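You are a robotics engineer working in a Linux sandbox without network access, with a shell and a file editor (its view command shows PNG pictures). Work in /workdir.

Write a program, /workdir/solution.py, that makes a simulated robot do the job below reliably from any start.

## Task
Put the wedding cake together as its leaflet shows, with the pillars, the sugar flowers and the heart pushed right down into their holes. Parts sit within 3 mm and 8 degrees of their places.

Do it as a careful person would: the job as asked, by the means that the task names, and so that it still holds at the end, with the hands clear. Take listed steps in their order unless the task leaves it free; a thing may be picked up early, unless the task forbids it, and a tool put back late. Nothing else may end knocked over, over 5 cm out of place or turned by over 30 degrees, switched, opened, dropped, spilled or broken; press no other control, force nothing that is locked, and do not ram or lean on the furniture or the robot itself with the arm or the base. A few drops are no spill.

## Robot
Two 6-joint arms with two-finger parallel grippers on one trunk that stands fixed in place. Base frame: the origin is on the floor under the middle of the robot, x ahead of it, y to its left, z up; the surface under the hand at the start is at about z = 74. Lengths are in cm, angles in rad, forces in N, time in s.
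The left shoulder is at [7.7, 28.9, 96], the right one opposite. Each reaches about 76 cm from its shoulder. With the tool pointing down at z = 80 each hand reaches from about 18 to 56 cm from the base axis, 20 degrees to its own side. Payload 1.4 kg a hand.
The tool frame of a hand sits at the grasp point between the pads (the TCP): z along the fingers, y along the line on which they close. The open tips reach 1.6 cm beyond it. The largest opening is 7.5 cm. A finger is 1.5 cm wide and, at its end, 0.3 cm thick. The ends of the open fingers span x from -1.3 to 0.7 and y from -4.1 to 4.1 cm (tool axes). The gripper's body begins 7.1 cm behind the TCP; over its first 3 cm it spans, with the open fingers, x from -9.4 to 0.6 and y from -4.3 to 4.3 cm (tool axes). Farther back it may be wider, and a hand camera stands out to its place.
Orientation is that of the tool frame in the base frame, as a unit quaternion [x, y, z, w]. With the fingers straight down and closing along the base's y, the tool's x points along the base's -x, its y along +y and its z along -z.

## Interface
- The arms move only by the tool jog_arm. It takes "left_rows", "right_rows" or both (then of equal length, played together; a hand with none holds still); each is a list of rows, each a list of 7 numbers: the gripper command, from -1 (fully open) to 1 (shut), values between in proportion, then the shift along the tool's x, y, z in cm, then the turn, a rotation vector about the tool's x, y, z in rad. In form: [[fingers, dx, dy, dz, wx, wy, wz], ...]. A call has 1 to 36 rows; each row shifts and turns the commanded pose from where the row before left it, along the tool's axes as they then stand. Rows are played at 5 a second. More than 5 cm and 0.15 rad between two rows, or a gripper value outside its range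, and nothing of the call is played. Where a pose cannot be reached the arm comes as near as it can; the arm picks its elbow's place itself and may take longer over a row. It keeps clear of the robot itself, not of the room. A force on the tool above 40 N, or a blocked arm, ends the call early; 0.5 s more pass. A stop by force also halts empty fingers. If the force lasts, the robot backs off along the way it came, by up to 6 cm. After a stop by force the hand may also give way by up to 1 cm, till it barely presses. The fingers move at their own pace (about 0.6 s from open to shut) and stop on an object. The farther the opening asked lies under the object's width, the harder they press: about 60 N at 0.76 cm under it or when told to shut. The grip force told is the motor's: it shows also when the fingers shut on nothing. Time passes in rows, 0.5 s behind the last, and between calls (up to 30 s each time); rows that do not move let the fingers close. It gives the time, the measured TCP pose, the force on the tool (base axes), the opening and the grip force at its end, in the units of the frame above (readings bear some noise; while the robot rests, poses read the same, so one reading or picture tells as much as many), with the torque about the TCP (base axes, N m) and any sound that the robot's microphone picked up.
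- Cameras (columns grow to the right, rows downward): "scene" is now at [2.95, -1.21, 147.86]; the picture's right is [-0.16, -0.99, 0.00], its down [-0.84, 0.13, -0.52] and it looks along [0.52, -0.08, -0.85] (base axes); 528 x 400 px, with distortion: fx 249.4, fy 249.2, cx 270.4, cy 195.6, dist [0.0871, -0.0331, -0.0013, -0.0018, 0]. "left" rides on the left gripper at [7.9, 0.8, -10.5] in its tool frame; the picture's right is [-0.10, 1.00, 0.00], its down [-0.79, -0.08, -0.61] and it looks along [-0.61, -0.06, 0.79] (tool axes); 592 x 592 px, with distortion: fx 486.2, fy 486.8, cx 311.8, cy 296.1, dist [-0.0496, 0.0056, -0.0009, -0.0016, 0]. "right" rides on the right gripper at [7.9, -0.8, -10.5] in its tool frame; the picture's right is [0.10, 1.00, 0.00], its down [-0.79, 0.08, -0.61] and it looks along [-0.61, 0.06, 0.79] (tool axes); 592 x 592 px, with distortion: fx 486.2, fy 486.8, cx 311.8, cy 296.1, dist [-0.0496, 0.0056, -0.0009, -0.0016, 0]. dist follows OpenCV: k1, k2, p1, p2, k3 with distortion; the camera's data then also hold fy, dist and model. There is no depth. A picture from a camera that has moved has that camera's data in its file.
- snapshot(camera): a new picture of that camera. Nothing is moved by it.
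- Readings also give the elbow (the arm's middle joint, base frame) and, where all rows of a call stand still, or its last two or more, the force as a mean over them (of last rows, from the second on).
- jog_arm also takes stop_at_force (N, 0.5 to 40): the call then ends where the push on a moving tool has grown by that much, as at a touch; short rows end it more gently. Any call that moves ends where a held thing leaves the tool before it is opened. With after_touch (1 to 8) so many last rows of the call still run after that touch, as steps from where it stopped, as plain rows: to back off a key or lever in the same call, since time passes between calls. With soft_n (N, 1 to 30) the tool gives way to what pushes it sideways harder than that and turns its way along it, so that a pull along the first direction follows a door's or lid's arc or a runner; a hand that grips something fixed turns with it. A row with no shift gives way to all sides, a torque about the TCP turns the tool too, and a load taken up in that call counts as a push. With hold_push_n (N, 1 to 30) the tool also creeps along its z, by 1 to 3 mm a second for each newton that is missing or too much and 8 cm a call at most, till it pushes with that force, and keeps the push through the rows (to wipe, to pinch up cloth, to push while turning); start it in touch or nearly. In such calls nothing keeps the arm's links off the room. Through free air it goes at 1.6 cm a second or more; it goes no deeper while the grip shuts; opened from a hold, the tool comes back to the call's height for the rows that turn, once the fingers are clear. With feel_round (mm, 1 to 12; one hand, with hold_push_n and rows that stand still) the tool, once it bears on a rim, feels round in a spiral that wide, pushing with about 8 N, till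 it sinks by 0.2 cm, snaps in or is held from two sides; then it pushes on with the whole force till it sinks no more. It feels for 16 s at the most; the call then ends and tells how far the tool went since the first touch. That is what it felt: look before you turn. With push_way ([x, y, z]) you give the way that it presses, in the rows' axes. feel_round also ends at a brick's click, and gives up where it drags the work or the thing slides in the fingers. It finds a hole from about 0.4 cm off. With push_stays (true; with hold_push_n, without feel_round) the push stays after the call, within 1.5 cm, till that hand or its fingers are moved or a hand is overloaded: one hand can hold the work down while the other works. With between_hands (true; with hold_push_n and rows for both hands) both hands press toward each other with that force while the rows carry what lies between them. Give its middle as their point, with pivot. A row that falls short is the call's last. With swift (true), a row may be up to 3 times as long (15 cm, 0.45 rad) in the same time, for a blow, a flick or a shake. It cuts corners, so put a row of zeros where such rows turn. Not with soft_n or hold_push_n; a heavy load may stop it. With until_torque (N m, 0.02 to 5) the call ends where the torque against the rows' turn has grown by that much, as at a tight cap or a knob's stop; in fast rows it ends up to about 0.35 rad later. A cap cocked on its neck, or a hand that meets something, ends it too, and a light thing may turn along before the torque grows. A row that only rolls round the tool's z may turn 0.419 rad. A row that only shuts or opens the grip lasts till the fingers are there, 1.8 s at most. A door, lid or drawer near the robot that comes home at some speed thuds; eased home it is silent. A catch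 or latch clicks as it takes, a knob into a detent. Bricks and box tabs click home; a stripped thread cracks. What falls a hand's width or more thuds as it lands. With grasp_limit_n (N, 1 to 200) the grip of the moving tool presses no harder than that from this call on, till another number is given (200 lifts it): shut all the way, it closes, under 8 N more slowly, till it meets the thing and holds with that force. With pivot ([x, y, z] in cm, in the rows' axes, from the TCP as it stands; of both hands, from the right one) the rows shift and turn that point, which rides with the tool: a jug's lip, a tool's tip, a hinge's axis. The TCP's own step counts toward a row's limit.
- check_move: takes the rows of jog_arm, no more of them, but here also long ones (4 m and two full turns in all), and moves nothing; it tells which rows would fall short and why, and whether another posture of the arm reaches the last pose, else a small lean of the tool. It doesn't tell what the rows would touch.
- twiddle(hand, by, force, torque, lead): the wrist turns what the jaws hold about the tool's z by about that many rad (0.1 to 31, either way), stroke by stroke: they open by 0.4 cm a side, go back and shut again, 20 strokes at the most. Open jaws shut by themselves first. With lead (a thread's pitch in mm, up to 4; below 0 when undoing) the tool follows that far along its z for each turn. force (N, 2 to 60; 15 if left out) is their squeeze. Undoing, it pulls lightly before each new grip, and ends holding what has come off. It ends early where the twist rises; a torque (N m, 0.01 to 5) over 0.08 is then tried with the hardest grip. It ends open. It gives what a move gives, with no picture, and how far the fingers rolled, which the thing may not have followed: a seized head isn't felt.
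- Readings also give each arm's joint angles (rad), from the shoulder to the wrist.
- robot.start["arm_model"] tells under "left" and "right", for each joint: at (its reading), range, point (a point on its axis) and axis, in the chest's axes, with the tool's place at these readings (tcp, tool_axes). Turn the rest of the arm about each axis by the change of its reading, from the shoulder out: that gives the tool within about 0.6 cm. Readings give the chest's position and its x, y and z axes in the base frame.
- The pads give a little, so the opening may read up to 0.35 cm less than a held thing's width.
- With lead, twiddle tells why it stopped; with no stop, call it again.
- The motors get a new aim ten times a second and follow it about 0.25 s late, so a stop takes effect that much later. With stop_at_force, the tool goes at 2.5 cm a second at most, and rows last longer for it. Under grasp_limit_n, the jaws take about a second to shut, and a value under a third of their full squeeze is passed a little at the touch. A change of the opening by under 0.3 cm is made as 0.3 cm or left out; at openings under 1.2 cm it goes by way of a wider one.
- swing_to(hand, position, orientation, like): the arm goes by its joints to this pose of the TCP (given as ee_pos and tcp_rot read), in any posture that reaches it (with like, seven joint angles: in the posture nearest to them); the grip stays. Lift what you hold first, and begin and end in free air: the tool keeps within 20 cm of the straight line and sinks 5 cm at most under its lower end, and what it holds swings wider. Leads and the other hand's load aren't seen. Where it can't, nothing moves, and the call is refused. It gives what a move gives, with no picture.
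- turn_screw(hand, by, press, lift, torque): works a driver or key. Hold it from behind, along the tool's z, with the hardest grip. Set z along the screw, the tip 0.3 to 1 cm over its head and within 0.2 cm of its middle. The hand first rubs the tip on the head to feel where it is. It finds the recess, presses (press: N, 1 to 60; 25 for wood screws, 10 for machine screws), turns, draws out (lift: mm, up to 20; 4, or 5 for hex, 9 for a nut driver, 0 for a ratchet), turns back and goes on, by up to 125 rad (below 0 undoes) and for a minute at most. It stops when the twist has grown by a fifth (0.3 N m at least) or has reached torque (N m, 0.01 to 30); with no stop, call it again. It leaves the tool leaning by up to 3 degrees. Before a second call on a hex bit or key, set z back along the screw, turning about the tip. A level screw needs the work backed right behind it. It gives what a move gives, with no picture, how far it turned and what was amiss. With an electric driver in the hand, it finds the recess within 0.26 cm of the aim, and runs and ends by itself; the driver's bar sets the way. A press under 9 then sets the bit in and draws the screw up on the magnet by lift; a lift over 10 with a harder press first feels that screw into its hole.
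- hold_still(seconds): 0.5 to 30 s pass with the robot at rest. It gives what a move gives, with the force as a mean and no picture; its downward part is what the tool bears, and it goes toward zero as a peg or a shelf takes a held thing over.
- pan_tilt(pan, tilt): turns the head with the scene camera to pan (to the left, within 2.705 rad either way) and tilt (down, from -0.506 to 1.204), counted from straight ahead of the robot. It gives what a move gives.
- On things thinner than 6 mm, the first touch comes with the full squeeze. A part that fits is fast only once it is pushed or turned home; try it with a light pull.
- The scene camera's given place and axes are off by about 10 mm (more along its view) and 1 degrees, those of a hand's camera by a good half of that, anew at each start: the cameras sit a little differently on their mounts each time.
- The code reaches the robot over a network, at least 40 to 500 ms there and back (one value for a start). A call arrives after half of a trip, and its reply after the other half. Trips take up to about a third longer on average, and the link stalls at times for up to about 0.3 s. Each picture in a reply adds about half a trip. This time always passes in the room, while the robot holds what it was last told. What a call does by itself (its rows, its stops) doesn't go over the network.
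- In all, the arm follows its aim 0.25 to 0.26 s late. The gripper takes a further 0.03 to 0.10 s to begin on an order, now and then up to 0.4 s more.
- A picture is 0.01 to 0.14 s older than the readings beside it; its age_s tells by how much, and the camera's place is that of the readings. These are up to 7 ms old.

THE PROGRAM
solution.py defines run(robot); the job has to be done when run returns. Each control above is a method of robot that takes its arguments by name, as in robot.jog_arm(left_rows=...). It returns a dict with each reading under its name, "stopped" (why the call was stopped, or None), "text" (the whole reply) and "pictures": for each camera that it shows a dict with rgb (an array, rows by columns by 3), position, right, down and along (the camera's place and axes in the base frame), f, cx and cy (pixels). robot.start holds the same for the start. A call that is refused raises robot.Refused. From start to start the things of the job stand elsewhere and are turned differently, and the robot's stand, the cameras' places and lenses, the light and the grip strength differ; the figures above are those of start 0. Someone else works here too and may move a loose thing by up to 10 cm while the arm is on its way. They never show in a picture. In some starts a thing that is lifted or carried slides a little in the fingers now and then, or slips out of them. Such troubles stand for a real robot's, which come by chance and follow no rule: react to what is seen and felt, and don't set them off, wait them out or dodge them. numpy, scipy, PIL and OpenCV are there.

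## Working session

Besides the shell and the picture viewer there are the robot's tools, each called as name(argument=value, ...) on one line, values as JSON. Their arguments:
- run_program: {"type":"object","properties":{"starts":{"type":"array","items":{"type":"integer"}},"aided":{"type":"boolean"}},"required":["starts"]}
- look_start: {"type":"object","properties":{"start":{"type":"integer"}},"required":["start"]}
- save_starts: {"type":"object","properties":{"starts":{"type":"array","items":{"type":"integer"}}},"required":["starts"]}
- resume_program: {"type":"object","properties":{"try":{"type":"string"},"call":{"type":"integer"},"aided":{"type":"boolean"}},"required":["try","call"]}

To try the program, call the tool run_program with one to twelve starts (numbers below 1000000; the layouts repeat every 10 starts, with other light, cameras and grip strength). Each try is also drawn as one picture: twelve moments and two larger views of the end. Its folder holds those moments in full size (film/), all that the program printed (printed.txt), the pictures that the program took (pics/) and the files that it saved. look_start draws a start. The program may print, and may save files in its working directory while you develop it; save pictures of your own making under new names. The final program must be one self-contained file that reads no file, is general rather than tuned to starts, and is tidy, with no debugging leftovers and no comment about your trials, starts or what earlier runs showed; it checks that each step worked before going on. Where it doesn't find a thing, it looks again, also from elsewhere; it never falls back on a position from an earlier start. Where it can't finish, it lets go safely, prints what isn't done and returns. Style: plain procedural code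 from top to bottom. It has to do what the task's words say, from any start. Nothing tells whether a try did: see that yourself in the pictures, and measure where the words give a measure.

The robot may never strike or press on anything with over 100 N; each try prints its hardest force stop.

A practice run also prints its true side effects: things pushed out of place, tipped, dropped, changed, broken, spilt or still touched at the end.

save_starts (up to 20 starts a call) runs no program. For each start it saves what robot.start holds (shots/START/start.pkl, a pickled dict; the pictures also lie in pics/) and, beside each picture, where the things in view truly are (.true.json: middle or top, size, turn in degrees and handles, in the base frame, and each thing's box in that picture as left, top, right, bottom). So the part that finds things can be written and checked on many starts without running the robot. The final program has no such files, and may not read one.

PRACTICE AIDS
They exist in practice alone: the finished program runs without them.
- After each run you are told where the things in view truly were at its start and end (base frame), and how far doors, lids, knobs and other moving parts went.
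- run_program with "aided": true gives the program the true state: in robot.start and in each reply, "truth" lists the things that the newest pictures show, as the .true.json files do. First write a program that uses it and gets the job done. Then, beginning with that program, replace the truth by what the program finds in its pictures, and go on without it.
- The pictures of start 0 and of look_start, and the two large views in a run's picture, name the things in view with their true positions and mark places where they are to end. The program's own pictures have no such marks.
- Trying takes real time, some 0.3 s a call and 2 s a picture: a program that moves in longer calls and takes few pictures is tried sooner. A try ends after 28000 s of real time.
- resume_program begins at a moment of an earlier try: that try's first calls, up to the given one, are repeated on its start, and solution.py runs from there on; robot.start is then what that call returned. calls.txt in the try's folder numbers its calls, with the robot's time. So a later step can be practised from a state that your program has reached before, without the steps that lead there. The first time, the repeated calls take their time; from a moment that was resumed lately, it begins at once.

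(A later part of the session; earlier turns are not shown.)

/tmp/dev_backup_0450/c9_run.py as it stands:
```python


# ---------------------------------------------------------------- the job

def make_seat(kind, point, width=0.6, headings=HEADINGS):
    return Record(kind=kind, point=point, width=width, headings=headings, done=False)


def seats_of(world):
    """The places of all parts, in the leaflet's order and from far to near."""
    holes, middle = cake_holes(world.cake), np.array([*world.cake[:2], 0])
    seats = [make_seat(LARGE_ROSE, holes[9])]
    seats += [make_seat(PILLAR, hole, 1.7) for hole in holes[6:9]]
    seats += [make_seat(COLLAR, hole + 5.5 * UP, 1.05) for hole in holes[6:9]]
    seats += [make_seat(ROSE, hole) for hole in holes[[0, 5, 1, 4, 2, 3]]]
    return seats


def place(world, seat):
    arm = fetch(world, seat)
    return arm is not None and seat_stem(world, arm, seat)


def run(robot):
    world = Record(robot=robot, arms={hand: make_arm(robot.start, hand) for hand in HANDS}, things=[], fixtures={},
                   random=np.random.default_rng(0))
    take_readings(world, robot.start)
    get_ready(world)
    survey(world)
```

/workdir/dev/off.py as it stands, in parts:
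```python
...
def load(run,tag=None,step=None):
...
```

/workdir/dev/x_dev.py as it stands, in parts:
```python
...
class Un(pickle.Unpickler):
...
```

```bash
cd /workdir/dev; cat off.py; cat c85_seat.py
```

```text
import sys,pickle,os
_d=os.path.dirname(os.path.abspath(__file__))
import glob as _g
for _f in [_d+'/c1_kin.py',_d+'/c15_parts.py']+sorted(_g.glob(_d+'/c[2-9]*_*.py'),key=lambda f:f.replace('_','!'))+[_d+'/x_dev.py']: exec(compile(open(_f).read(),_f,'exec'))
np.set_printoptions(precision=2,suppress=True,linewidth=200)
_st=pickle.load(open(_d+'/../shots/0/start.pkl','rb'))
def records(run):
    f=open(f'{_d}/../runs/{run}/log.pkl','rb')
    while True:
        try: d=pickle.load(f)
        except EOFError: return
        yield from d if isinstance(d,list) else [d]
def load(run,tag=None,step=None):
    out=[]
    for d in records(run):
        if tag and d['tag'] not in tag.split() or step is not None and d['step'] not in np.atleast_1d(step): continue
        v=Record(**d); v.rgb=cv2.imdecode(v.png,1)
        if 'step' in d: v.rgb=np.ascontiguousarray(v.rgb[...,::-1])
        v.arm=None; v.colours=None
        if v.hand: v.arm=make_arm(_st,v.hand); set_errors(v.arm,v.errors); v.arm.table_colour=getattr(v,'table',None)
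        out.append(v)
    return out
def show(ims,cols=3,name='a',scale=1,flip=False):
    ims=[np.ascontiguousarray(i[::-1,::-1]) if flip else i for i in ims]
    H=max(i.shape[0] for i in ims); W=max(i.shape[1] for i in ims)
    ims=[np.pad(i,((0,H-i.shape[0]),(0,W-i.shape[1]),(0,0))) for i in ims]
    while len(ims)%cols: ims.append(ims[0]*0)
    m=np.vstack([np.hstack(ims[i:i+cols]) for i in range(0,len(ims),cols)])
    if scale!=1: m=cv2.resize(m,None,fx=scale,fy=scale,interpolation=cv2.INTER_AREA if scale<1 else cv2.INTER_CUBIC)
    cv2.imwrite(f'{_d}/../v/{name}.png',m[:,:,::-1])
RUNS=['032_start%d'%s for s in (20,21,22,23,24)]+['031_start15']+['032_start%d'%s for s in (26,27,28,29)]
def scene(run):
    V=load(run); a,b,cake=pickle.load(open(f'{_d}/../runs/{run}/cal2.pkl','rb')); T=[]
    for v in V[1:]: set_errors(v.arm,a if v.hand=='left' else b); place_view(v)
    for v in V:
        for t in v.truth or []:
            if not any(u['name']==t['name'] and norm(np.subtract(u['centre'],t['centre']))<.5 for u in T): T.append(dict(t))
    c=[t for t in T if t['name']=='bottom cake tier'][0]; a=cake[2]-np.radians(c['yaw']+90); c0=np.array([*c['centre'][:2],0])
    for t in T: t['p']=turn(2,a)@(t['centre']-c0)+[*cake[:2],0]; t['a']=np.radians(t['yaw'])+a
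    return V[1:],cake,T,V[0]
import json
def pic_views(run, arms):
    out=[]; last={}
    for f in sorted(_g.glob(f'{_d}/../runs/{run}/pics/*.png')):
        h=f.split('_')[-1][:-4]
        if h=='scene' or '/000_' in f: continue
        d=json.load(open(f[:-4]+'.json')); arm=arms[h]
        v=Record(arm=arm,file=f,rgb=cv2.imread(f)[:,:,::-1],dist=np.array(d['dist'],float),matrix=np.array([[d['f'],0,d['cx']],[0,d['fy'],d['cy']],[0,0,1]]),pos=np.array(d['position']),rot=np.column_stack([d['right'],d['down'],d['along']]),gap=7.5)
        rot=v.rot@arm.mount_rot.T; v.q=nominal_joints(arm,v.pos-rot@arm.mount_pos,rot); v.heading=np.sign(v.q-last.get(h,v.q)); last[h]=v.q; place_view(v); out.append(v)
    return out

def world_of(run):
    V,cake,T,H=scene(run)
    for h in HANDS:
        vs=[v for v in V if v.hand==h]; tc=table_colour(vs,cake)
        for v in vs: v.arm.table_colour=tc
    w=Record(cake=cake,things=[],fixtures=dict(cake=[(*cake[:2],0,0,0,9.9,82.2),(*cake[:2],0,0,0,12,75.2)]),random=np.random.default_rng(0))
    return w,V,T
COL={1:(40,90,50),2:(80,120,255),4:(255,255,255),8:(170,110,50),16:(0,255,0),32:(255,230,0),64:(255,100,200),128:(255,0,0),256:(30,30,30),0:(0,0,80)}
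def paint(v):
    c=colours(v); im=np.zeros(c.shape+(3,),np.uint8)
    for k,x in COL.items(): im[c==k]=x
    return im
def overlay(v,things,im=None,col=(0,255,255)):
    im=v.rgb.copy() if im is None else im
    for t in things:
        if (middle_of(t)-v.pos)@v.rot[:,2]<6: continue
        for c,p in t.kind.looks: cv2.polylines(im,[cv2.convexHull(np.int32(8*project(v,t.foot+p@frame_of(t).T)))],True,{'collar':(255,0,0),'heart':(255,0,255),'rosebud':(0,0,255)}.get(t.kind.name,col),1,cv2.LINE_AA,3)
    return im
def layout(i):
    d=pickle.load(open(_d+'/layouts.pkl','rb'))[i]; K={k.name:k for k in KINDS}
    w=Record(cake=d['cake'],fixtures=d['fixtures'],things=[make_thing(K[n],f,a,y) for n,f,a,y in d['things']],random=np.random.default_rng(0),arms={h:make_arm(_st,h) for h in HANDS},T=d['T'])
    for a,e in zip(w.arms.values(),d['errors']):
        set_errors(a,e); a.q=np.array([0.75*a.side,-0.3,1.6,1.4,0,0]); a.gap=7.5; a.pos,a.rot=true_pose(a,a.q)
    return upgrade(w)
def plan_picture(w,S=5):
    im=np.full((62*S,130*S,3),230,np.uint8); P=lambda p:(int((65-p[1])*S),int((80-p[0])*S))
    for name,ss in w.fixtures.items():
        for x,y,yaw,l,wd,r,top in ss:
            if r: cv2.circle(im,P((x,y)),int(r*S),(120,120,120),1)
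            else: cv2.polylines(im,[np.int32([P(np.array([x,y,0])+turn(2,yaw)@[a*l,b*wd,0]) for a,b in ((1,1),(1,-1),(-1,-1),(-1,1))])],True,(120,120,120),1)
    C={'middle tier':(200,150,150),'top tier':(200,150,150),'pillar':(0,0,0),'heart':(255,0,255),'collar':(200,150,0),'large rose':(255,0,0),'rose':(255,100,160),'rosebud':(0,150,0)}
    for t in w.things:
        m=middle_of(t); cv2.circle(im,P(m),int(t.kind.spot[1]*S),C[t.kind.name],-1 if t.axis[2]>.95 else 2); cv2.line(im,P(m),P(t.foot),(0,0,0),2)
        if t.axis[2]<.95: cv2.putText(im,'%d'%np.degrees(np.arccos(t.axis[2].clip(-1,1))),P(m+[2,-1.5,0]),0,.4,(0,0,200))
    for a in w.arms.values():
        cv2.circle(im,P(a.base),int(59.7*S),(150,200,255),1)
    return im

DEV.f=sys.stdout
def th(d): return make_thing(next(k for k in KINDS if k.name==d[0]),d[1],d[2],d[3])
def crop(v,p,half=3.,size=240,im=None):
    """upright crop round a point"""
    c=project(v,p); u=project(v,p+.1*(UP-unit(p-v.pos)*unit(p-v.pos)[2]))-c; u=unit(u); r=np.array([-u[1],u[0]]); s=half*v.matrix[0,0]/((p-v.pos)@v.rot[:,2])/(size/2)
    M=np.column_stack([r*s,-u*s,c-r*s*size/2+u*s*size/2]); return cv2.warpAffine(v.rgb if im is None else im,M,(size,size),flags=cv2.INTER_LINEAR|cv2.WARP_INVERSE_MAP),cv2.invertAffineTransform(M)
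def mark(im,M,v,pts,col,line=False):
    P=project(v,np.atleast_2d(pts))@M[:,:2].T+M[:,2]
    if line: cv2.polylines(im,[np.int32(8*P)],False,col,1,cv2.LINE_AA,3)
    else:
        for p in P: cv2.circle(im,tuple(np.int32(8*p)),12,col,-1,cv2.LINE_AA,3)
def sights(V,size=200):
    out=[]
    for v in V:
        t=th(v.guess); r=t.kind.edge[-1][1]; im,M=crop(v,t.foot+.2*UP,2.2+1.1*r,size); mark(im,M,v,v.marks,(0,255,0) if v.anchored else (255,0,255))
        f=th(v.guess); f.foot=v.fit[0]; f.squash=getattr(v,'squash',np.eye(3)); P=(project(v,f.foot+(ring(f.kind.ribbon[1],np.arange(0,360,6))+f.kind.ribbon[0]*UP)@(f.squash@tipped_to(v.fit[1])).T) if f.kind.ribbon else outline_of(v,f,f.foot,v.fit[1])[0][::2])@M[:,:2].T+M[:,2]
        for p in P: cv2.circle(im,tuple(np.int32(8*p)),5,(255,0,0),-1,cv2.LINE_AA,3)
        cv2.putText(im,'%d%s'%(v.step,v.hand[0]),(2,12),0,.45,(0,0,255)); out.append(im)
    return out
def fits(V,size=200):
    out=[]
    for v in V:
        t=th(v.thing); im,M=crop(v,middle_of(t),2.5+t.kind.spot[1]*1.2+2*(t.kind is PILLAR),size)
        for c,p in t.kind.looks: cv2.polylines(im,[cv2.convexHull(np.int32(8*(project(v,t.foot+p@frame_of(t).T)@M[:,:2].T+M[:,2])))],True,(0,255,255),1,cv2.LINE_AA,3)
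        cv2.putText(im,'%d%s %s %.2f'%(v.step,v.hand[0],v.tag,v.thing[4]),(2,12),0,.45,(255,255,0)); out.append(im)
    return out


# ---------------------------------------------------------------- aiming a held part at its seat

HOVER = 1.1


def carried(world, arm, foot, axis):
    """The tool's pose in which its load has this foot and axis, and the yaw of its seat if that matters."""
    thing = held(arm)
    period = 2 * np.pi / thing.kind.turns
    off = (thing.yaw - world.cake[2] + period / 2) % period - period / 2
    rot = tipped_to(axis) @ turn(2, thing.yaw - off * (period > 1)) @ arm.load.frame.T
    return foot - rot @ arm.load.foot, rot


def in_the_open(world, point, eyes):
    """How widely the lines of sight from these places to the point pass the parts on the cake."""
    way = point + unit(eyes - point)[..., None, :] * np.arange(1.0, 16, 0.5)[:, None]
    return distance_to(solids_of(world, [thing for thing in world.things if thing.seated]), way).min(-1)


def come_over(world, arm, seat):
    """Bring the held part upright over its seat. Tells whether it got there."""
    load = arm.load
    rots = turn(2, world.cake[2] + np.linspace(0, 2 * np.pi, load.kind.turns, endpoint=False)) @ load.frame.T
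    hover = seat.point + 1.5 * UP
    scores = seat_scores(world, arm, seat, load.foot, rots) \
        + 0.6 * np.clip(in_the_open(world, hover, hover + rots @ (arm.cam_pos - load.foot)) - 0.8, -1, 0)
    park(world, other_arm(world, arm))
    best = travel_to_best(world, arm, joints_for(arm, seat.point + 2.4 * UP - rots @ load.foot, rots), scores)
    say('  over', best is not None and (scores[best], np.degrees(np.arctan2(*rots[best, 1::-1, 2]))), 't', world.reply['time_s'])  #D
    load.known, load.anchored, load.swags_seen, world.watching = np.eye(3), False, False, False
    return best is not None and holds(arm)


def in_picture(arm, q, points):
    """The share of the points that the arm's camera shows, clear of its fingers, in each of these postures."""
    pos, rot = true_pose(arm, q)
    local = ((points - pos[:, None]) @ rot - arm.cam_pos) @ arm.cam_rot
    x, y = np.abs(local[..., 0] / local[..., 2]), local[..., 1] / local[..., 2]
    return ((x < 0.52) & (y > -0.55) & ((y < -0.17) | (x < 0.18) & (y < 0.15))).mean(1)


def watch(world, arm, seat):
    """Bring the other hand's camera to where it best adds to what is known of the load's place."""
    watcher, (height, radius) = other_arm(world, arm), seat.kind.edge[-1]
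    watcher.grip = -1.0
    target = seat.point + 0.5 * UP
    q, rays, distances = viewpoints(world, watcher, target, 18 + radius, 34 + radius)
    doubt = np.einsum("ni,ij,nj->n", rays, arm.load.known, rays) ** -0.5
    points = np.vstack([seat.marks, seat.point + turned((HOVER, radius), (HOVER + height, radius))])
    room = np.minimum(open_view(world, watcher, target, rays), open_view(world, watcher, target + UP, rays) + 0.3)
    scores = np.interp(room, (-2, 0.45, 1.3), (-12, 2, 3)) - 0.07 * distances + 0.5 * ease_of(q) \
        - 3 * np.abs(rays[:, 2] + seat.steepness) - np.log(doubt / doubt.min(initial=9)) + 4 * in_picture(watcher, q, points) - 3
    middles, radii = arm_balls(arm, arm.q, arm.gap)
    in_the_way = between_arms(arm_balls(watcher, q, 7.5), (middles - (seat.travel + 2) * UP, radii)) < 5.5
    behind = target + rays * (TABLE_Z + 1 - target[2] - HOVER) / rays[:, 2:] + HOVER * UP
    scores -= 4 * in_the_way + (distance_to(world.fixtures["leaflet"], behind) < 0.9)
    for ray in arm.load.rays[-4:]:
        scores -= 1.5 * np.exp(-(norm(rays - ray) / 0.4) ** 2)
    best = travel_to_best(world, watcher, q, scores)
    say('  watch', best is not None and (rays[best], distances[best], scores[best]), 't', world.reply['time_s'])  #D
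    world.watching, world.view_shift = best is not None, None
    arm.load.rays += [rays[best]] if world.watching else []


def blur(load, by):
    """The load's place has become less sure by so much."""
    load.known = np.linalg.inv(np.linalg.inv(load.known) + by ** 2 * np.eye(3))


def doubt_of(load):
    return np.linalg.eigvalsh(np.linalg.inv(load.known)[:2, :2])[1] ** 0.5


def learn(arm, ways, amounts, errors):
    """Take in that the load's foot lies by these amounts farther along these directions than was thought."""
    ways = ways / errors[:, None]
    arm.load.known = arm.load.known + ways.T @ ways
    arm.load.foot = arm.load.foot + np.linalg.solve(arm.load.known, ways.T @ (amounts / errors)) @ arm.rot


def hides(thing, view, point):
    """Whether the thing's lower end comes between the camera and the point."""
    height, radius = thing.kind.edge[-1]
    local = (point + np.outer(np.arange(0, 15, 0.2), unit(view.pos - point)) - thing.foot) @ frame_of(thing)
    return ((norm(local[:, :2]) < radius) & (local[:, 2] > thing.kind.edge[0][0] - 0.15) & (local[:, 2] < height)).any()


def sight(world, arm, eye, seat, reach):
    """Measure the held part against the holes at its seat in one picture. Gives how far off it was thought to be."""
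    load, thing = arm.load, held(arm)
    if eye is arm and load.kind not in TIERS and in_the_open(world, thing.foot + 0.4 * UP, arm.pos + arm.rot @ arm.cam_pos) < 0.3:
        say('    sight hidden')  #D
        return 0.0
    view = look(world, eye)
    if eye is arm and load.kind is MIDDLE_TIER:
        off = held_turn(thing, view)
        keep(view, 'yaw', thing=dev_thing(thing), squash=thing.squash); say('    turn', off and np.degrees(off), 'yaw', np.degrees(thing.yaw + (off or 0)), dev_truth(world, thing))  #D
        load.frame = load.frame @ turn(2, off * (abs(off) > 0.12 or not load.swags_seen))
        return 0.0
    error = None if eye is arm else world.view_shift
    if error is None:
        error = hole_shift(view, [mark for mark in seat.marks if not hides(thing, view, mark)], seat.width, 0.9)
    if error is not None:
        view.pos, load.anchored = view.pos + error, True
        if eye is not arm:
            world.view_shift = error
    shift, axis, clarity = (trace_ribbon if load.kind in TIERS else trace)(view, thing, reach)
    keep(view, 'sight', guess=dev_thing(thing), squash=thing.squash, fit=(thing.foot + shift, axis), marks=seat.marks, width=seat.width, reach=reach, anchored=error is not None)  #D
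    if clarity > 0.1 and (error is not None or reach > 0.9):
        ray = unit(thing.foot - view.pos)
        side = unit(np.cross(axis, ray))
        ways = np.array([side, np.cross(ray, side)])
        learn(arm, ways, ways @ shift, np.array([0.03, 0.05 + 0.03 * load.kind.edge[-1][1]]) + 0.22 * (error is None))
        share = 0.5 if eye is arm and reach < 0.9 else 0.8
        load.frame = rotation(share * np.cross(thing.axis, axis) @ arm.rot) @ load.frame
        if load.kind is MIDDLE_TIER:
            off = swag_turn(Record(**dict(vars(thing), foot=thing.foot + shift, axis=axis)), view)
            say('    swag', DEV.swag, 'yaw', np.degrees(thing.yaw) + DEV.swag[0], 'cake', np.degrees(world.cake[2]), dev_truth(world, thing))  #D
            if off is not None:
                load.frame, load.swags_seen = load.frame @ turn(2, off * (0.6 if load.swags_seen else 1)), True
    say('    sight', eye.name[0], error, float(clarity), 'moved', shift, 'tip', held(arm).foot - seat.point, 'axis', held(arm).axis)  #D
    return norm(held(arm).foot - thing.foot)


def measure(world, arm, seat, reach, viewpoints_left):
    """Measure the held part with both hands' cameras, from further viewpoints while it is in doubt or seems far off.

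    Gives the last correction.
    """
    correction = sight(world, arm, arm, seat, reach)
    for moves in range(viewpoints_left + 1):
        if moves or not world.watching:
            watch(world, arm, seat)
        if world.watching:
            correction = sight(world, arm, other_arm(world, arm), seat, reach)
        if correction > 0.8 and moves < viewpoints_left:
            reach = 1.0
            blur(arm.load, 0.6)
            sight(world, arm, arm, seat, reach)
        elif doubt_of(arm.load) < 0.1:
            break
    return correction


def sinking_way(arm):
    """Where the load's foot goes for each cm that it rises when only the shoulder turns."""
    lever = levers(arm, arm.load.foot)[:, 1]
    return lever / lever[2]


def sink(world, arm, z, press):
    """Lower the load's foot to this height and press on a little, by the shoulder alone so that it keeps its aim."""
    lead, lever = (arm.trail * strain(arm, arm.q))[1], levers(arm, arm.load.foot)[2, 1]
    far_enough = arm.q[1] - (held(arm).foot[2] - z) / lever
    for extra in (0.0, 0.4, 0.8, 1.2):
        depth = held(arm).foot[2] - z + press + extra
        step = -depth / lever
        shares = np.append(np.linspace(0, 1, int(abs(depth) / 0.55) + 3)[1:], [1, 1])
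        play(world, arm, arm.q + np.outer(np.append(step * shares + lead, step), np.eye(6)[1]))
        say('   sink', extra, held(arm).foot[2] - z, (far_enough - arm.q[1]) * lever, arm.force)  #D
        if held(arm).foot[2] < z + 0.12 or extra and arm.q[1] > far_enough:
            break


def aim(world, arm, seat, landing, axis):
    """Hold the part so that it will sink to this place with this axis. Tells whether it is known to be there."""
    load, correction = arm.load, 0.0
    slide(world, arm, *carried(world, arm, landing + (HOVER + 0.6) * sinking_way(arm), axis), 0.25)
    blur(load, 0.2)
    for step in range(8):
        correction = measure(world, arm, seat, 1.0 if doubt_of(load) > 0.3 or correction > 0.6 else 0.5, 2 if step < 3 else 0)
        foot = held(arm).foot
        goal = landing + sinking_way(arm) * np.clip(foot[2] - landing[2], HOVER - 0.3, HOVER + 0.3)
        pos, rot = carried(world, arm, goal, axis)
        twist = rotvec(rot @ arm.rot.T)
        say('   aim', step, 'miss', foot - goal, 'twist', twist, 'doubt', doubt_of(load), dev_truth(world, held(arm)))  #D
        if not holds(arm) or step and not load.anchored:
            return False
        if norm(twist[:2]) > 0.2 and clearance(world, arm, joints_for(arm, pos, rot), arm.gap) < 0.3:
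            return False
        if step < 4 and norm(twist / [0.06, 0.06, 0.008 * load.kind.turns]) > 1:
            slide(world, arm, pos, rot, 0.25)
            blur(load, 0.12 + 0.5 * norm(twist))
        elif norm(foot - goal) < 0.08 + 0.01 * step and correction < 0.3:
            break
        else:
            nudge(world, arm, load.foot, landing + sinking_way(arm) * HOVER, 0.05, 0.25, 3)
            blur(load, 0.04 + correction / 2)
    return doubt_of(load) < 0.3 and norm(foot - goal) < 0.3


# ---------------------------------------------------------------- putting a part in its seat

def lower(world, arm, foot):
    slide(world, arm, foot - arm.rot @ arm.load.foot, arm.rot, 0.15, touching=True)


def push_home(world, arm, seat):
    """Push the part down, harder each time, till it is as deep as it should be."""
    bottom = seat.point - seat.travel * UP
    for beyond in (0.5,) if seat.kind is COLLAR else (0.5, 1.2, 2.5):
        lower(world, arm, bottom - beyond * UP)
        say('  push', held(arm).foot - bottom, arm.force, arm.gap, dev_truth(world, make_thing(seat.kind, bottom)))  #D
        if held(arm).foot[2] < bottom[2] + 0.2:
            break


def fit_stem(world, arm, seat, point):
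    """Put a stem or a pillar into its hole. Tells whether it went in."""
    if not aim(world, arm, seat, point, UP):
        return False
    sink(world, arm, point[2], 0.45)
    lower(world, arm, point - 1.3 * UP)
    say('  probe', held(arm).foot - seat.point, arm.force, dev_truth(world, held(arm)))  #D
    if held(arm).foot[2] > point[2] - 0.6:
        return False
    push_home(world, arm, seat)
    return True


def fit_collar(world, arm, seat, point):
    """Hook a collar's low edge beside the pillar's top, swing it against the pillar and tip it down over it."""
    low = arm.side * unit(levers(arm, arm.load.foot)[:, 0])
    slanted = unit(UP + 0.25 * low)
    if not aim(world, arm, seat, point + 0.3 * low - 0.07 * unit(arm.rot[:, 2] * [1, 1, 0]), slanted):
        return False
    sink(world, arm, point[2] - 0.1, 0.35)
    say('  sunk', held(arm).foot - seat.point, dev_truth(world, make_thing(COLLAR, seat.point)))  #D
    lever, lead = levers(arm, arm.load.foot), arm.trail * strain(arm, arm.q)
    swing, drop = -arm.side * (0.9 / norm(lever[:, 0]) + lead[0]), -0.6 / lever[2, 1] + lead[1]
    shares = np.clip(np.arange(1, 10)[:, None] / [4, 3] - [0, 1.5], 0, 1)
    play(world, arm, arm.q + shares * [swing, drop] @ np.eye(2, 6))
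    glide(world, arm, [joints_for(arm, *carried(world, arm, point - push * low - depth * UP, axis))
                       for push, depth, axis in ((0.4, 0.7, slanted), (0.3, 1.1, UP), (0.0, 1.3, UP))], 0.15, touching=True)
    say('  tipped', held(arm).foot - seat.point, arm.force, dev_truth(world, held(arm)))  #D
    if held(arm).foot[2] > point[2] - 0.6:
        return False
    push_home(world, arm, seat)
    return True


def fit_middle_tier(world, arm, seat, point):
    """Slant the tier and put two pegs into their pillars, then let it tip level between loosened fingers."""
    low, watcher = low_side(world, arm.rot), other_arm(world, arm)
    slanted = unit(UP + SLANT * low)
    landing = point + 2.3 * (low - norm(held(arm).squash @ arm.rot[:, 1]) * tipped_to(slanted) @ low)
    tipping = 1.7 * (point - arm.base) * [1, 1, 0] / norm(point - arm.base) ** 2  # what the sinking adds to its axis
    if not aim(world, arm, seat, landing, unit(slanted - tipping)):
        return False
    T = lambda s: (keep(look(world, other_arm(world, arm)), 'tier'), say('  ', s, held(arm).foot - landing, held(arm).axis - slanted, arm.force, arm.gap, dev_truth(world, make_thing(MIDDLE_TIER, seat.point - UP))))  #D
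    sink(world, arm, landing[2] - 0.65, 0.15)
    T('sunk')  #D
    blur(arm.load, 0.15)
    sight(world, arm, watcher, seat, 0.5)
    depth = landing[2] - held(arm).foot[2]
    aside = held(arm).foot - landing + depth * sinking_way(arm)
    say('   check', depth, aside, held(arm).axis - slanted)  #D
    if depth < 0.45 or norm(aside) > 0.4 or norm(held(arm).axis - slanted) > 0.08:
        return False
    pos, rot, arm.weight = arm.pos, arm.rot, 0.0
    leaning_on = arm.q + joints_for(arm, pos + low, rot) - joints_for(arm, pos, rot)
    play(world, arm, [leaning_on])
    T('preload')  #D
    arm.grip = 1 - 1.45 / 3.75
    play(world, arm, [leaning_on] * 14)
    T('caged')  #D
    for way in (1.9, 2.5, 3.1):
        slide(world, arm, pos - way * low, rot, 0.15, touching=True)
        view = look(world, watcher)
        view.pos = view.pos + (0 if world.view_shift is None else world.view_shift)
        axis = trace_ribbon(view, make_thing(MIDDLE_TIER, seat.point - 0.9 * UP), 1.2)[1]
        T(('level', axis))  #D
        if axis @ low < 0.05:
            break
    load = arm.load
    dowel = load.foot + load.kind.grip * load.frame[:, 2]
    load.frame = arm.rot.T @ tipped_to(axis) @ turn(2, held(arm).yaw)
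    load.foot = dowel - load.kind.grip * load.frame[:, 2]
    return True


def fit_top_tier(world, arm, seat, point):
    """Bring the top tier's hole right onto the end of the dowel. Once let go, it slides down by itself."""
    if not aim(world, arm, seat, seat.point, UP):
        return False
    sink(world, arm, seat.point[2] + 0.1, 0.05)
    keep(look(world, other_arm(world, arm)), 'tier'); say('  sunk', held(arm).foot - seat.point, arm.force, dev_truth(world, make_thing(TOP_TIER, seat.point)))  #D
    return norm((held(arm).foot - seat.point)[:2]) < 0.17 + 0.4 * norm(point - seat.point)


def shows_ribbon(view, tier):
    """Whether the picture shows pink where the tier's ribbon faces the camera."""
    height, radius = tier.kind.ribbon
    facing = np.degrees(np.arctan2(*(view.pos - tier.foot)[1::-1]))
    points = tier.foot + ring(radius, facing + np.linspace(-50, 50, 15)) + (height - np.array([0.4, 0.7, 1.0]))[:, None, None] * UP
    return sample(view, points, colours(view) & (PINK | RED) > 0).mean() > 0.3


def shows_in_place(view, thing, slack):
    """Whether the picture shows the part upright in its place, at most so much too high."""
    if thing.kind.holes:
        holes, width = thing.foot + thing.kind.holes[0] @ frame_of(thing).T, thing.kind.holes[1]
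        errors = [hole_shift(view, [hole], width, 1.2) for hole in holes]
        level = all(error is not None for error in errors) and np.ptp(errors, axis=0).max() < 0.35
        say('  holes', errors)  #D
        shift = -np.mean(errors, 0) if level else None
        if level and thing.kind is TOP_TIER and not shows_ribbon(view, make_thing(TOP_TIER, thing.foot + shift)):
            shift = None
    else:
        shift, quality, _ = match(view, thing, 1.2)
        say('  quality', quality, _)  #D
        shift = shift if quality > 0.25 else None
    keep(view, 'sits', thing=dev_thing(thing)); say('  SITS', shift, dev_truth(DEV, thing))  #D
    return shift is not None and shift[2] < slack and norm(shift) < (0.5 if thing.kind is MIDDLE_TIER else 0.9)


def sits(world, arm, thing):
    """Whether the part is seen to be down in its place: by the other hand's camera, or else from further sides."""
    watcher = other_arm(world, arm)
    if world.watching and world.view_shift is not None:
        view = look(world, watcher)
        view.pos = view.pos + world.view_shift
        if shows_in_place(view, thing, 0.3):
            return True
    arm.grip, steepness = -1.0, 0.7 if thing.kind is MIDDLE_TIER else 0.4
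    return any(shows_in_place(view, thing, 0.4) for eye in (watcher, arm, watcher)
               for view in look_round(world, eye, grip_point(thing), 20 + thing.kind.spot[1], 2, thing, steepness))


def take_back(world, arm, thing, rot):
    """Take a part that doesn't sit right where it was let go, the pads square to it. Tells whether the hand holds it."""
    closing = unit(rot[:, 1] - thing.axis * (rot[:, 1] @ thing.axis))
    rot = rotation(np.cross(rot[:, 1], closing)) @ rot
    world.things.append(thing)
    return thing.kind is MIDDLE_TIER and grip(world, arm, thing, rot) or grip(world, arm, thing, rot, in_sight=False)


def put(world, arm, seat):
    """Put the held part in its seat, trying a little to the side if it won't go. Tells whether it sits there."""
    kind = seat.kind
    fit = {COLLAR.name: fit_collar, MIDDLE_TIER.name: fit_middle_tier, TOP_TIER.name: fit_top_tier}.get(kind.name, fit_stem)
    if not come_over(world, arm, seat):
        return False
    for attempt in range(7):
        entered = fit(world, arm, seat, seat.point + ring(0.1 * attempt ** 0.5 * (attempt > 1), [137.5 * attempt])[0])
        say('  TRY', attempt, held(arm).foot - seat.point, 'IN' if entered else 'out', arm.gap, 't', world.reply['time_s'])  #D
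        if entered:
            left, rot = held(arm), arm.rot
            let_go(world, arm, 2.5 if kind is MIDDLE_TIER else 1.0)
            thing = make_thing(kind, seat.point - kind.depth * UP, UP, world.cake[2])
            world.things.append(thing)
            thing.seated = sits(world, arm, thing)
            if thing.seated:
                return True
            forget(world, thing)
            say('  TAKE BACK')  #D
            if not (take_back(world, arm, left, rot) and come_over(world, arm, seat)):
                return False
        elif not (holds(arm) and arm.load.anchored) or held(arm).axis[2] < 0.95 and not come_over(world, arm, seat):
            return False
        else:
            world.watching = False
        blur(arm.load, 0.4)
    return False
```

```bash
cd /workdir/dev; cat c8_fetch.py; cat c9_run.py
```

```text
# ---------------------------------------------------------------- fetching a part

def forget(world, thing):
    world.things = [other for other in world.things if other is not thing]


def loose(world, kind):
    return [thing for thing in world.things if thing.kind is kind and not thing.seated]


def at_risk(world, thing):
    """Whether a loose part lies on the cake or on the edge of the flower block, from where it may fall."""
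    beside_block = distance_to([(*world.fixtures["block"][0][:-1], 999)], middle_of(thing) + 200 * UP)
    return thing.foot[2] > CAKE_TOP - 1 or abs(beside_block) < 0.6 * thing.kind.spot[1]


def look_round(world, arm, target, distance, count, without=None, steepness=0.8):
    """Pictures of the target from sides that differ as much as they can."""
    park(world, other_arm(world, arm))
    q, rays, distances = viewpoints(world, arm, target, distance, distance + 12)
    scores = 2 * np.minimum(open_view(world, arm, target, rays, without), 0.8) - 0.07 * distances + 0.5 * ease_of(q) \
        - 2 * np.abs(rays[:, 2] + steepness) + 3
    views = []
    while len(views) < count:
        best = travel_to_best(world, arm, q, scores - 0.2 * norm(q - arm.q))
        if best is None:
            break
        views.append(look(world, arm))
        scores -= 3 * np.exp(-(norm(rays - rays[best]) / 0.55) ** 2)
    return views


def inspect(world, arm, thing):
    """Look closely at how a part lies. Gives it as it is now, or None if it isn't there."""
    arm.grip = -1.0
    views = look_round(world, arm, middle_of(thing), 18 + 1.5 * thing.kind.spot[1], 3, thing)
    forget(world, thing)
    seen = fit_thing(world, make_thing(thing.kind, thing.foot, thing.axis, thing.yaw), views, 2.0) if views else None
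    for v in views: keep(v, 'inspect', thing=dev_thing(seen))  #D
    say('  inspect', arm.name, dev_thing(seen), 'was', middle_of(thing), dev_truth(world, seen))  #D
    if not seen or seen.quality < 0.3 or any(overlap(seen, other) for other in world.things):
        world.refuted.append(thing)
        return None
    if seen.kind is MIDDLE_TIER:
        seen.yaw = tier_turn(make_thing(MIDDLE_TIER, seen.foot), views)
        say('  yaw', seen.yaw and np.degrees(seen.yaw))  #D
        if seen.yaw is None:
            return None
    world.things.append(seen)
    return seen


def holds(arm):
    """Whether the fingers are stopped at about the width of their load."""
    least, most = arm.load.widths
    return max(least - 0.4, 0.2) < arm.gap < 1.15 * most + 0.3


def let_go(world, arm, extra=1.0):
    """Ease off, open the fingers a little and draw back along them."""
    arm.load, arm.weight = None, 0.0
    play(world, arm, [arm.q])
    set_opening(world, arm, arm.gap + extra)
    slide(world, arm, arm.pos - 4.5 * arm.rot[:, 2], arm.rot, 0.35)


def pinch_dowel(world, arm):
    """Shut the fingers on the middle tier's dowel: hard enough to carry it, but so that the cake keeps no dent.

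    They open again at once if they press too hard, or if they stall at the first touch, which tends to end that way.
    """
    limit, needed, touch = MIDDLE_TIER.squeeze + 0.7 * world.slips, 5.0 + 0.7 * world.slips, 1.055
    for attempt in range(14):
        set_opening(world, arm, (5.5, 3.1, 4.6, 4.2)[attempt % 4], grasp_limit_n=200)
        wait(world, 0.5)
        set_opening(world, arm, 0, grasp_limit_n=min(limit, 10))
        forces = [arm.squeeze]
        log = ['%.2f/%.1f' % (arm.gap, arm.squeeze)]  #D
        if arm.gap > max(touch, 0.92 + arm.squeeze / 79) and (attempt < 7 or arm.squeeze > 6.3):
            say('  pinch', *log, 'hangs')  #D
            continue
        too_hard = arm.squeeze > 13 and arm.gap < touch - 0.17
        while len(forces) < 5 and not too_hard:
            wait(world, 0.5)
            too_hard = arm.squeeze > 19 or arm.squeeze > 13 and (arm.gap < 0.9 or forces[-1] > 13)
            forces.append(arm.squeeze)
            log.append('%.2f/%.1f' % (arm.gap, arm.squeeze))  #D
        say('  pinch', *log)  #D
        if too_hard:
            touch -= 0.03
        elif np.mean(forces[-2:]) > needed:
            return
        else:
            limit, needed = limit + 0.7, needed - 0.3
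    set_opening(world, arm, 2.6)


def reach_for(world, arm, thing, rot, in_sight):
    """Bring the open fingers round the part, correcting by the hand's own camera. Tells whether they are there."""
    tried = any(norm(place - grip_point(thing)) < 1 for place, _ in arm.failed)
    for back in (2.0, 0.0):
        if in_sight:
            view = look(world, arm)
            shift, quality, _ = match(view, thing, 1.0)
            if quality < (0.08 if tried or thing.kind is MIDDLE_TIER else 0.25) and back:
                keep(view, 'last', thing=dev_thing(thing)); say('  last look FAILS', shift, quality, _)  #D
                return False
            shift = tier_shift(view, thing) if thing.kind is MIDDLE_TIER else shift * (quality > 0.25)
            keep(view, 'last', thing=dev_thing(thing)); say('  last look', shift, quality, _)  #D
            thing.foot = thing.foot + shift
        slide(world, arm, grip_point(thing) - rot @ PINCH - back * rot[:, 2], rot, 0.25)
    miss = nudge(world, arm, PINCH, grip_point(thing), 0.12, 0.15, 4)
    say('  at grip', -miss, arm.force)  #D
    if norm(miss) > 0.6:
        let_go(world, arm, 0)
    return norm(miss) <= 0.6


def grip(world, arm, thing, rot, in_sight=True):
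    """Take the part and lift it clear. Tells whether the hand holds it."""
    kind = thing.kind
    arm.grip = 1 - open_gap(thing) / 3.75
    if not (park(world, other_arm(world, arm))
            and travel(world, arm, joints_for(arm, grip_point(thing) - rot @ PINCH - 4.5 * rot[:, 2], rot))
            and reach_for(world, arm, thing, rot, in_sight)):
        say('  not reached')  #D
        return False
    if kind is MIDDLE_TIER:
        pinch_dowel(world, arm)
    else:
        set_opening(world, arm, 0, grasp_limit_n=kind.squeeze)
        wait(world, 1.5 if kind in TIERS else 0.5)
    frame = rot.T @ frame_of(thing)
    pinch = (thing.foot + thing.grip * thing.axis - arm.pos) @ arm.rot * [1, 0, 1]
    arm.load = Record(kind=kind, foot=pinch - thing.grip * frame[:, 2], frame=frame, widths=thing.widths, rays=[])
    if holds(arm):
        arm.weight = kind.weight
        top, rot = arm.pos + lift_for(world, thing) * UP, arm.rot
        slide(world, arm, top + 0.5 * UP, rot, 0.25)
        if arm.pos[2] < top[2] - 0.5:
            slide(world, arm, top + 1.5 * UP, rot, 0.25)
    keep(look(world, arm), 'lifted'); say('  lifted gap', arm.gap, arm.squeeze, 'lean', np.arctan2(-frame[0, 2], -frame[2, 2]), 'pinch', pinch, dev_truth(world, held(arm)))  #D
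    if holds(arm):
        forget(world, thing)
        return True
    world.slips += kind is MIDDLE_TIER and arm.weight > 0 and world.slips < 2
    let_go(world, arm, open_gap(thing) - arm.gap)
    return False


def room_on_table(world, points):
    """How far these places are from all that stands on the table, and from its edge."""
    inside = np.array([cv2.pointPolygonTest(world.table, tuple(point[:2]), True) for point in points])
    solids = [(*solid[:-1], 999) for solid in solids_of(world, world.things)]
    return np.minimum(distance_to(solids, points + 200 * UP), inside - 1)


def free_spots(world, room):
    """Places on the table with so much room round them, spread over it."""
    points = grid_around(*world.cake[:2], 24, 55)[::3, ::3].reshape(-1, 3) + TABLE_Z * UP
    spare = room_on_table(world, points) - room
    scores = np.where(spare > 0, np.minimum(spare, 2.5) - 0.1 * norm(points[:, :2] - [32, 0]), -99)
    spots = []
    while len(spots) < 10 and scores.max() > -99:
        spots.append(points[scores.argmax()])
        scores[norm(points - spots[-1]) < 7] = -99
    return spots


def lay_down(world, arm, merits):
    """Put the held part on the table so that it can be taken anew, in a better way."""
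    load, kind = arm.load, arm.load.kind
    headings, leans = (a.ravel() for a in np.meshgrid(HEADINGS[::2], np.radians(np.arange(-50, 66, 5.0))))
    rest = np.pi / 2 if kind in (HEART, PILLAR) else LYING * (kind in FLOWERS)
    rots = np.vstack([leaning(headings, leans), turn(2, HEADINGS) @ load.frame.T])
    axes, width = rots @ load.frame[:, 2], load.widths[1]
    tilts = np.arccos(axes[:, 2].clip(-1, 1))
    points = np.vstack([points for _, points in kind.looks] + [0 * UP]) - kind.middle * UP
    heights = 0.15 - np.array([(points @ tipped_to(axis)[2]).min() for axis in axes])
    middle, options = load.foot + kind.middle * load.frame[:, 2], []
    for spot in free_spots(world, kind.spot[1] + 1.8):
        pos = spot + heights[:, None] * UP - rots @ middle
        room = rate(world, arm, pos, rots, ((0, 0, width + 1.5), (3, 0, width), (0, 4.5, width + 1.5)))
        scores = np.where(room < 0.8, -99, 0.3 * room - 3 * np.abs(tilts - rest + 0.1 * (kind in FLOWERS)))
        for _ in range(6 if rest else 1):
            best = scores.argmax()
            if scores[best] < -50:
                break
            way = unit(axes[best] * [1, 1, 0])
            thing = posed(make_thing(kind, spot), np.sin(rest) * way + np.cos(rest) * UP, np.arctan2(way[1], way[0]))
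            thing.foot[2] += resting_height(world, thing) - middle_of(thing)[2]
            options.append((scores[best] + max(best_grasp(world, thing, merits).score, -2), thing, pos[best], rots[best]))
            scores[unit(axes * [1, 1, 0]) @ way > 0.8] = -99
    if options:
        scores, things, pos, rots = zip(*options)
        best = travel_to_best(world, arm, joints_for(arm, np.array(pos) + 3 * UP, np.array(rots)), np.array(scores) - max(scores))
        if best is not None:
            slide(world, arm, pos[best] + 0.5 * UP, rots[best], 0.3)
            nudge(world, arm, 0 * UP, pos[best], 0.4, 0.12, 3)
            say('  lay down', dev_thing(things[best]), 'score', scores[best], 'tilt', np.degrees(np.arccos(min(1, (rots[best] @ load.frame)[2, 2]))), 'n', len(options), arm.pos - pos[best])  #D
            let_go(world, arm, 1.5)
            world.things.append(things[best])
            return
    say('  NO LAY DOWN', len(options))  #D
    let_go(world, arm)


def rake_out(world, thing):
    """Free a small part that is hemmed in: the shut fingertips slip behind it from the side and push it toward free table."""
    middle, radius, random = middle_of(thing), thing.kind.spot[1], world.random.uniform
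    rest = Record(**dict(vars(world), things=[other for other in world.things if other is not thing]))
    ways = ring(1, np.arange(0, 360, 5))
    way = ways[room_on_table(rest, middle + 0.4 * ways).argmax()]
    rots = leaning(random(-np.pi, np.pi, 3000), random(-0.4, 1.2, 3000), random(-0.5, 0.5, 3000))
    depths, sides = random(0.2, 1.3, (3000, 1)) * radius, np.sign(random(-1, 1, (3000, 1))) * np.cross(UP, way)
    behind = middle - 0.4 * UP - depths * way - rots @ TIPS
    paths = np.array([behind + (radius + 1.3) * sides + 4 * UP, behind + (radius + 1.3) * sides, behind,
                      behind + depths * way, behind + (depths - 0.3) * way + 4 * UP])
    scores = {arm.name: np.min([rate(rest, arm, path, rots, ((0, 0, 0.05),), least=-0.4) for path in paths], 0)
              + 3 * depths[:, 0] / radius - np.abs(rots[:, :, 0] @ way) + 0.5 * sides @ thing.axis for arm in world.arms.values()}
    arm = world.arms[max(HANDS, key=lambda hand: scores[hand].max())]
    arm.grip = 1.0
    park(world, other_arm(world, arm))
    best = travel_to_best(world, arm, joints_for(arm, paths[0], rots), np.where(scores[arm.name] > -1, scores[arm.name], -9))
    say('  rake', arm.name, way, best is not None and (scores[arm.name][best], depths[best], sides[best], rots[best]))  #D
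    if best is not None:
        for pos in paths[1:, best]:
            slide(world, arm, pos, rots[best], 0.12, touching=True)
            say('   at', arm.pos - pos, arm.force); keep(look(world, arm), 'rake')  #D
        thing.foot = thing.foot + (radius + 0.3) * way


def plan_fetch(world, things, merits):
    """The best grip on any of these parts: one that leads to the seat (`direct`), or else one for laying it down anew."""
    for rank, planner in enumerate((lambda world, thing: best_grasp(world, thing, merits), grasp_to_lay_down, grasp_in_corner)):
        plan = max((planner(world, thing) for thing in things), key=lambda plan: plan.score)
        plan.direct, plan.rank = rank == 0, rank
        if plan.score > 0:
            break
    return plan


def fetch(world, seat):
    """Get a part for the seat into a hand that can put it there. Gives that arm, or None."""
    kind, merits = seat.kind, seat_merits(world, seat)
    say('FETCH', kind.name, seat.point, {h: m.max(1).round(1) for h, m in merits.items()})  #D
    for _ in range(10):
        for _ in range(2):
            if not loose(world, kind):
                find_again(world, kind)
        things = loose(world, kind)
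        if not things:
            break
        plan = plan_fetch(world, [thing for thing in things if at_risk(world, thing)] or things, merits)
        arm = plan.arm if plan.score > -4 else world.arms[HANDS[int(plan.thing.foot[1] < 0)]]
        thing, rank = inspect(world, arm, plan.thing), plan.rank
        if not thing:
            find_again(world, kind, middle_of(plan.thing))
            continue
        plan = plan_fetch(world, [thing], merits)
        if plan.rank > rank and plan_fetch(world, loose(world, kind), merits).rank < plan.rank:
            continue
        say('  plan', plan.score, plan.rank, plan.score > -4 and plan.arm.name + str(plan.rank or '') + 's' * (plan.grip == 1), 't', world.reply['time_s'])  #D
        if plan.score < -1 and kind not in TIERS:
            rake_out(world, thing)
        elif plan.score > -4:
            thing.grip, thing.widths = plan.grip, plan.widths
            if grip(world, plan.arm, thing, plan.rot):
                if plan.direct:
                    return plan.arm
                lay_down(world, plan.arm, merits)
            else:
                plan.arm.failed.append((grip_point(thing), plan.rot))
            thing.grip, thing.widths = kind.grip, kind.widths
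    return None


# ---------------------------------------------------------------- the job

def make_seat(kind, point, marks=None, width=0.6, steepness=0.45):
    """A place for a part: where its foot goes in, and the holes by which that place is recognised."""
    return Record(kind=kind, point=point, marks=np.array([point]) if marks is None else marks, width=width,
                  steepness=steepness, travel={COLLAR.name: 3.0, TOP_TIER.name: 0.3}.get(kind.name, kind.depth))


def seats_of(world):
    """The places of all parts, in the leaflet's order and from far to near."""
    holes, middle = cake_holes(world.cake), np.array([*world.cake[:2], 0])
    bores = holes[6:9] + (PILLAR_TOP - CAKE_TOP) * UP
    bud_holes = middle + MIDDLE_TOP * UP + BUD_HOLES * [1, 1, 0] @ turn(2, world.cake[2]).T
    return [make_seat(LARGE_ROSE, holes[9]),
            *[make_seat(PILLAR, hole, width=1.7) for hole in holes[6:9]],
            *[make_seat(COLLAR, bore, width=1.05, steepness=0.4) for bore in bores],
            *[make_seat(ROSE, hole) for hole in holes[[0, 5, 1, 4, 2, 3]]],
            make_seat(MIDDLE_TIER, middle + PILLAR_TOP * UP, bores, 1.05, 0.22),
            make_seat(TOP_TIER, middle + DOWEL_TOP * UP, bud_holes, steepness=0.35),
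            *[make_seat(BUD, hole) for hole in bud_holes],
            make_seat(HEART, middle + SUMMIT * UP)]


def place(world, number):
    """Fill a seat, starting over where something goes wrong. Tells whether its part is seen to sit in it."""
    for _ in range(4):
        for arm in world.arms.values():
            take_over(world, arm)
        seat = seats_of(world)[number]
        arm = fetch(world, seat)
        if arm is None:
            break
        if put(world, arm, seat):
            return True
        last_place = arm.pos
        say('  PUT FAILED', bool(arm.load), arm.gap)  #D
        if arm.load and holds(arm):
            slide(world, arm, arm.pos + 2.5 * UP, arm.rot, 0.25)
            lay_down(world, arm, seat_merits(world, seat))
        arm.load, arm.weight, arm.grip = None, 0.0, -1.0
        follow_cake(world)
        find_again(world, seat.kind, last_place)
    return False


def run(robot):
    world = Record(robot=robot, arms={hand: make_arm(robot.start, hand) for hand in HANDS}, things=[], fixtures={},
                   refuted=[], slips=0, random=np.random.default_rng(0))
    take_readings(world, robot.start)
    if not get_ready(world):
        print("Nothing is done: the bottom tier was not found.")
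        return
    survey(world)
    names = [seat.kind.name for seat in seats_of(world)]
    done = 0
    while done < len(names) and place(world, done):
        done += 1
    for arm in world.arms.values():
        arm.grip = -1.0
        park(world, arm)
    print("Not put in place: " + ", ".join(names[done:]) + "." if done < len(names) else "The cake is put together.")
```

```bash
cd /workdir; ls runs | tail -40 | tr '\n' ' '; dev/o <<'E'
import glob
for r in sorted(glob.glob('runs/07[012]_*'))+sorted(glob.glob('runs/06[0-9]_*'))[-12:]:
    try: w=Record(**Un(open(r+'/w0.pkl','rb')).load()[0])
    except Exception as e: continue
    out=[]
    for a in w.arms.values():
        t=a.table_colour; out.append(np.array([t[0]-t[1],t[2]-t[1],t[1]]))
    print(r,*out,np.array(w.fixtures['leaflet'][0][:3]),w.cake)
E
```

```text
066_start80 066_start81 066_start82 066_start83 066_start85 066_start86 066_start87 066_start88 066_start89 066_start94 067_start50 067_start52 067_start53 067_start55 067_start56 068_start50 068_start51 068_start52 068_start53 068_start54 068_start55 068_start56 068_start59 069_start50 069_start51 069_start53 069_start54 069_start56 069_start57 070_start82 071_start104 071_start90 071_start91 071_start92 071_start95 072_start93 072_start96 072_start97 072_start98 072_start99 runs/071_start104 [-0.06 -0.22  4.97] [-0.09 -0.17  5.08] [ 73.69 -35.79  -0.  ] [57.29  1.01 -0.04]
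runs/071_start90 [-0.03 -0.27  4.76] [-0.03 -0.24  4.85] [ 69.15 -38.81  -0.  ] [53.15 -3.21 -0.  ]
runs/071_start91 [-0.04 -0.24  4.95] [-0.06 -0.21  5.12] [ 64.38 -31.12  -0.  ] [46.38  4.48 -0.02]
runs/071_start92 [-0.06 -0.22  4.78] [-0.05 -0.21  4.79] [ 63.25 -39.24  -0.  ] [44.85 -4.84  0.01]
runs/071_start95 [-0.09 -0.17  4.98] [-0.1  -0.16  4.99] [ 58.56 -41.06  -0.  ] [40.56 -5.06 -0.01]
runs/072_start93 [-0.06 -0.22  4.82] [-0.1  -0.19  4.81] [ 64.07 -40.99  -0.  ] [45.67 -5.39 -0.  ]
runs/072_start96 [-0.04 -0.25  4.69] [ 0.12 -0.15  5.28] [70.57 15.25 -0.  ] [48.57  6.05 -0.  ]
runs/072_start97 [-0.1  -0.21  4.99] [-0.12 -0.21  4.71] [ 69.19 -44.68  -0.  ] [ 50.79 -10.28  -0.  ]
runs/072_start98 [-0.05 -0.23  4.66] [-0.11 -0.19  4.42] [ 63.98 -34.53  -0.  ] [45.58  0.27  0.01]
runs/072_start99 [-0.05 -0.21  4.74] [-0.08 -0.22  4.84] [ 64.03 -36.05  -0.  ] [46.43 -0.45 -0.02]
```

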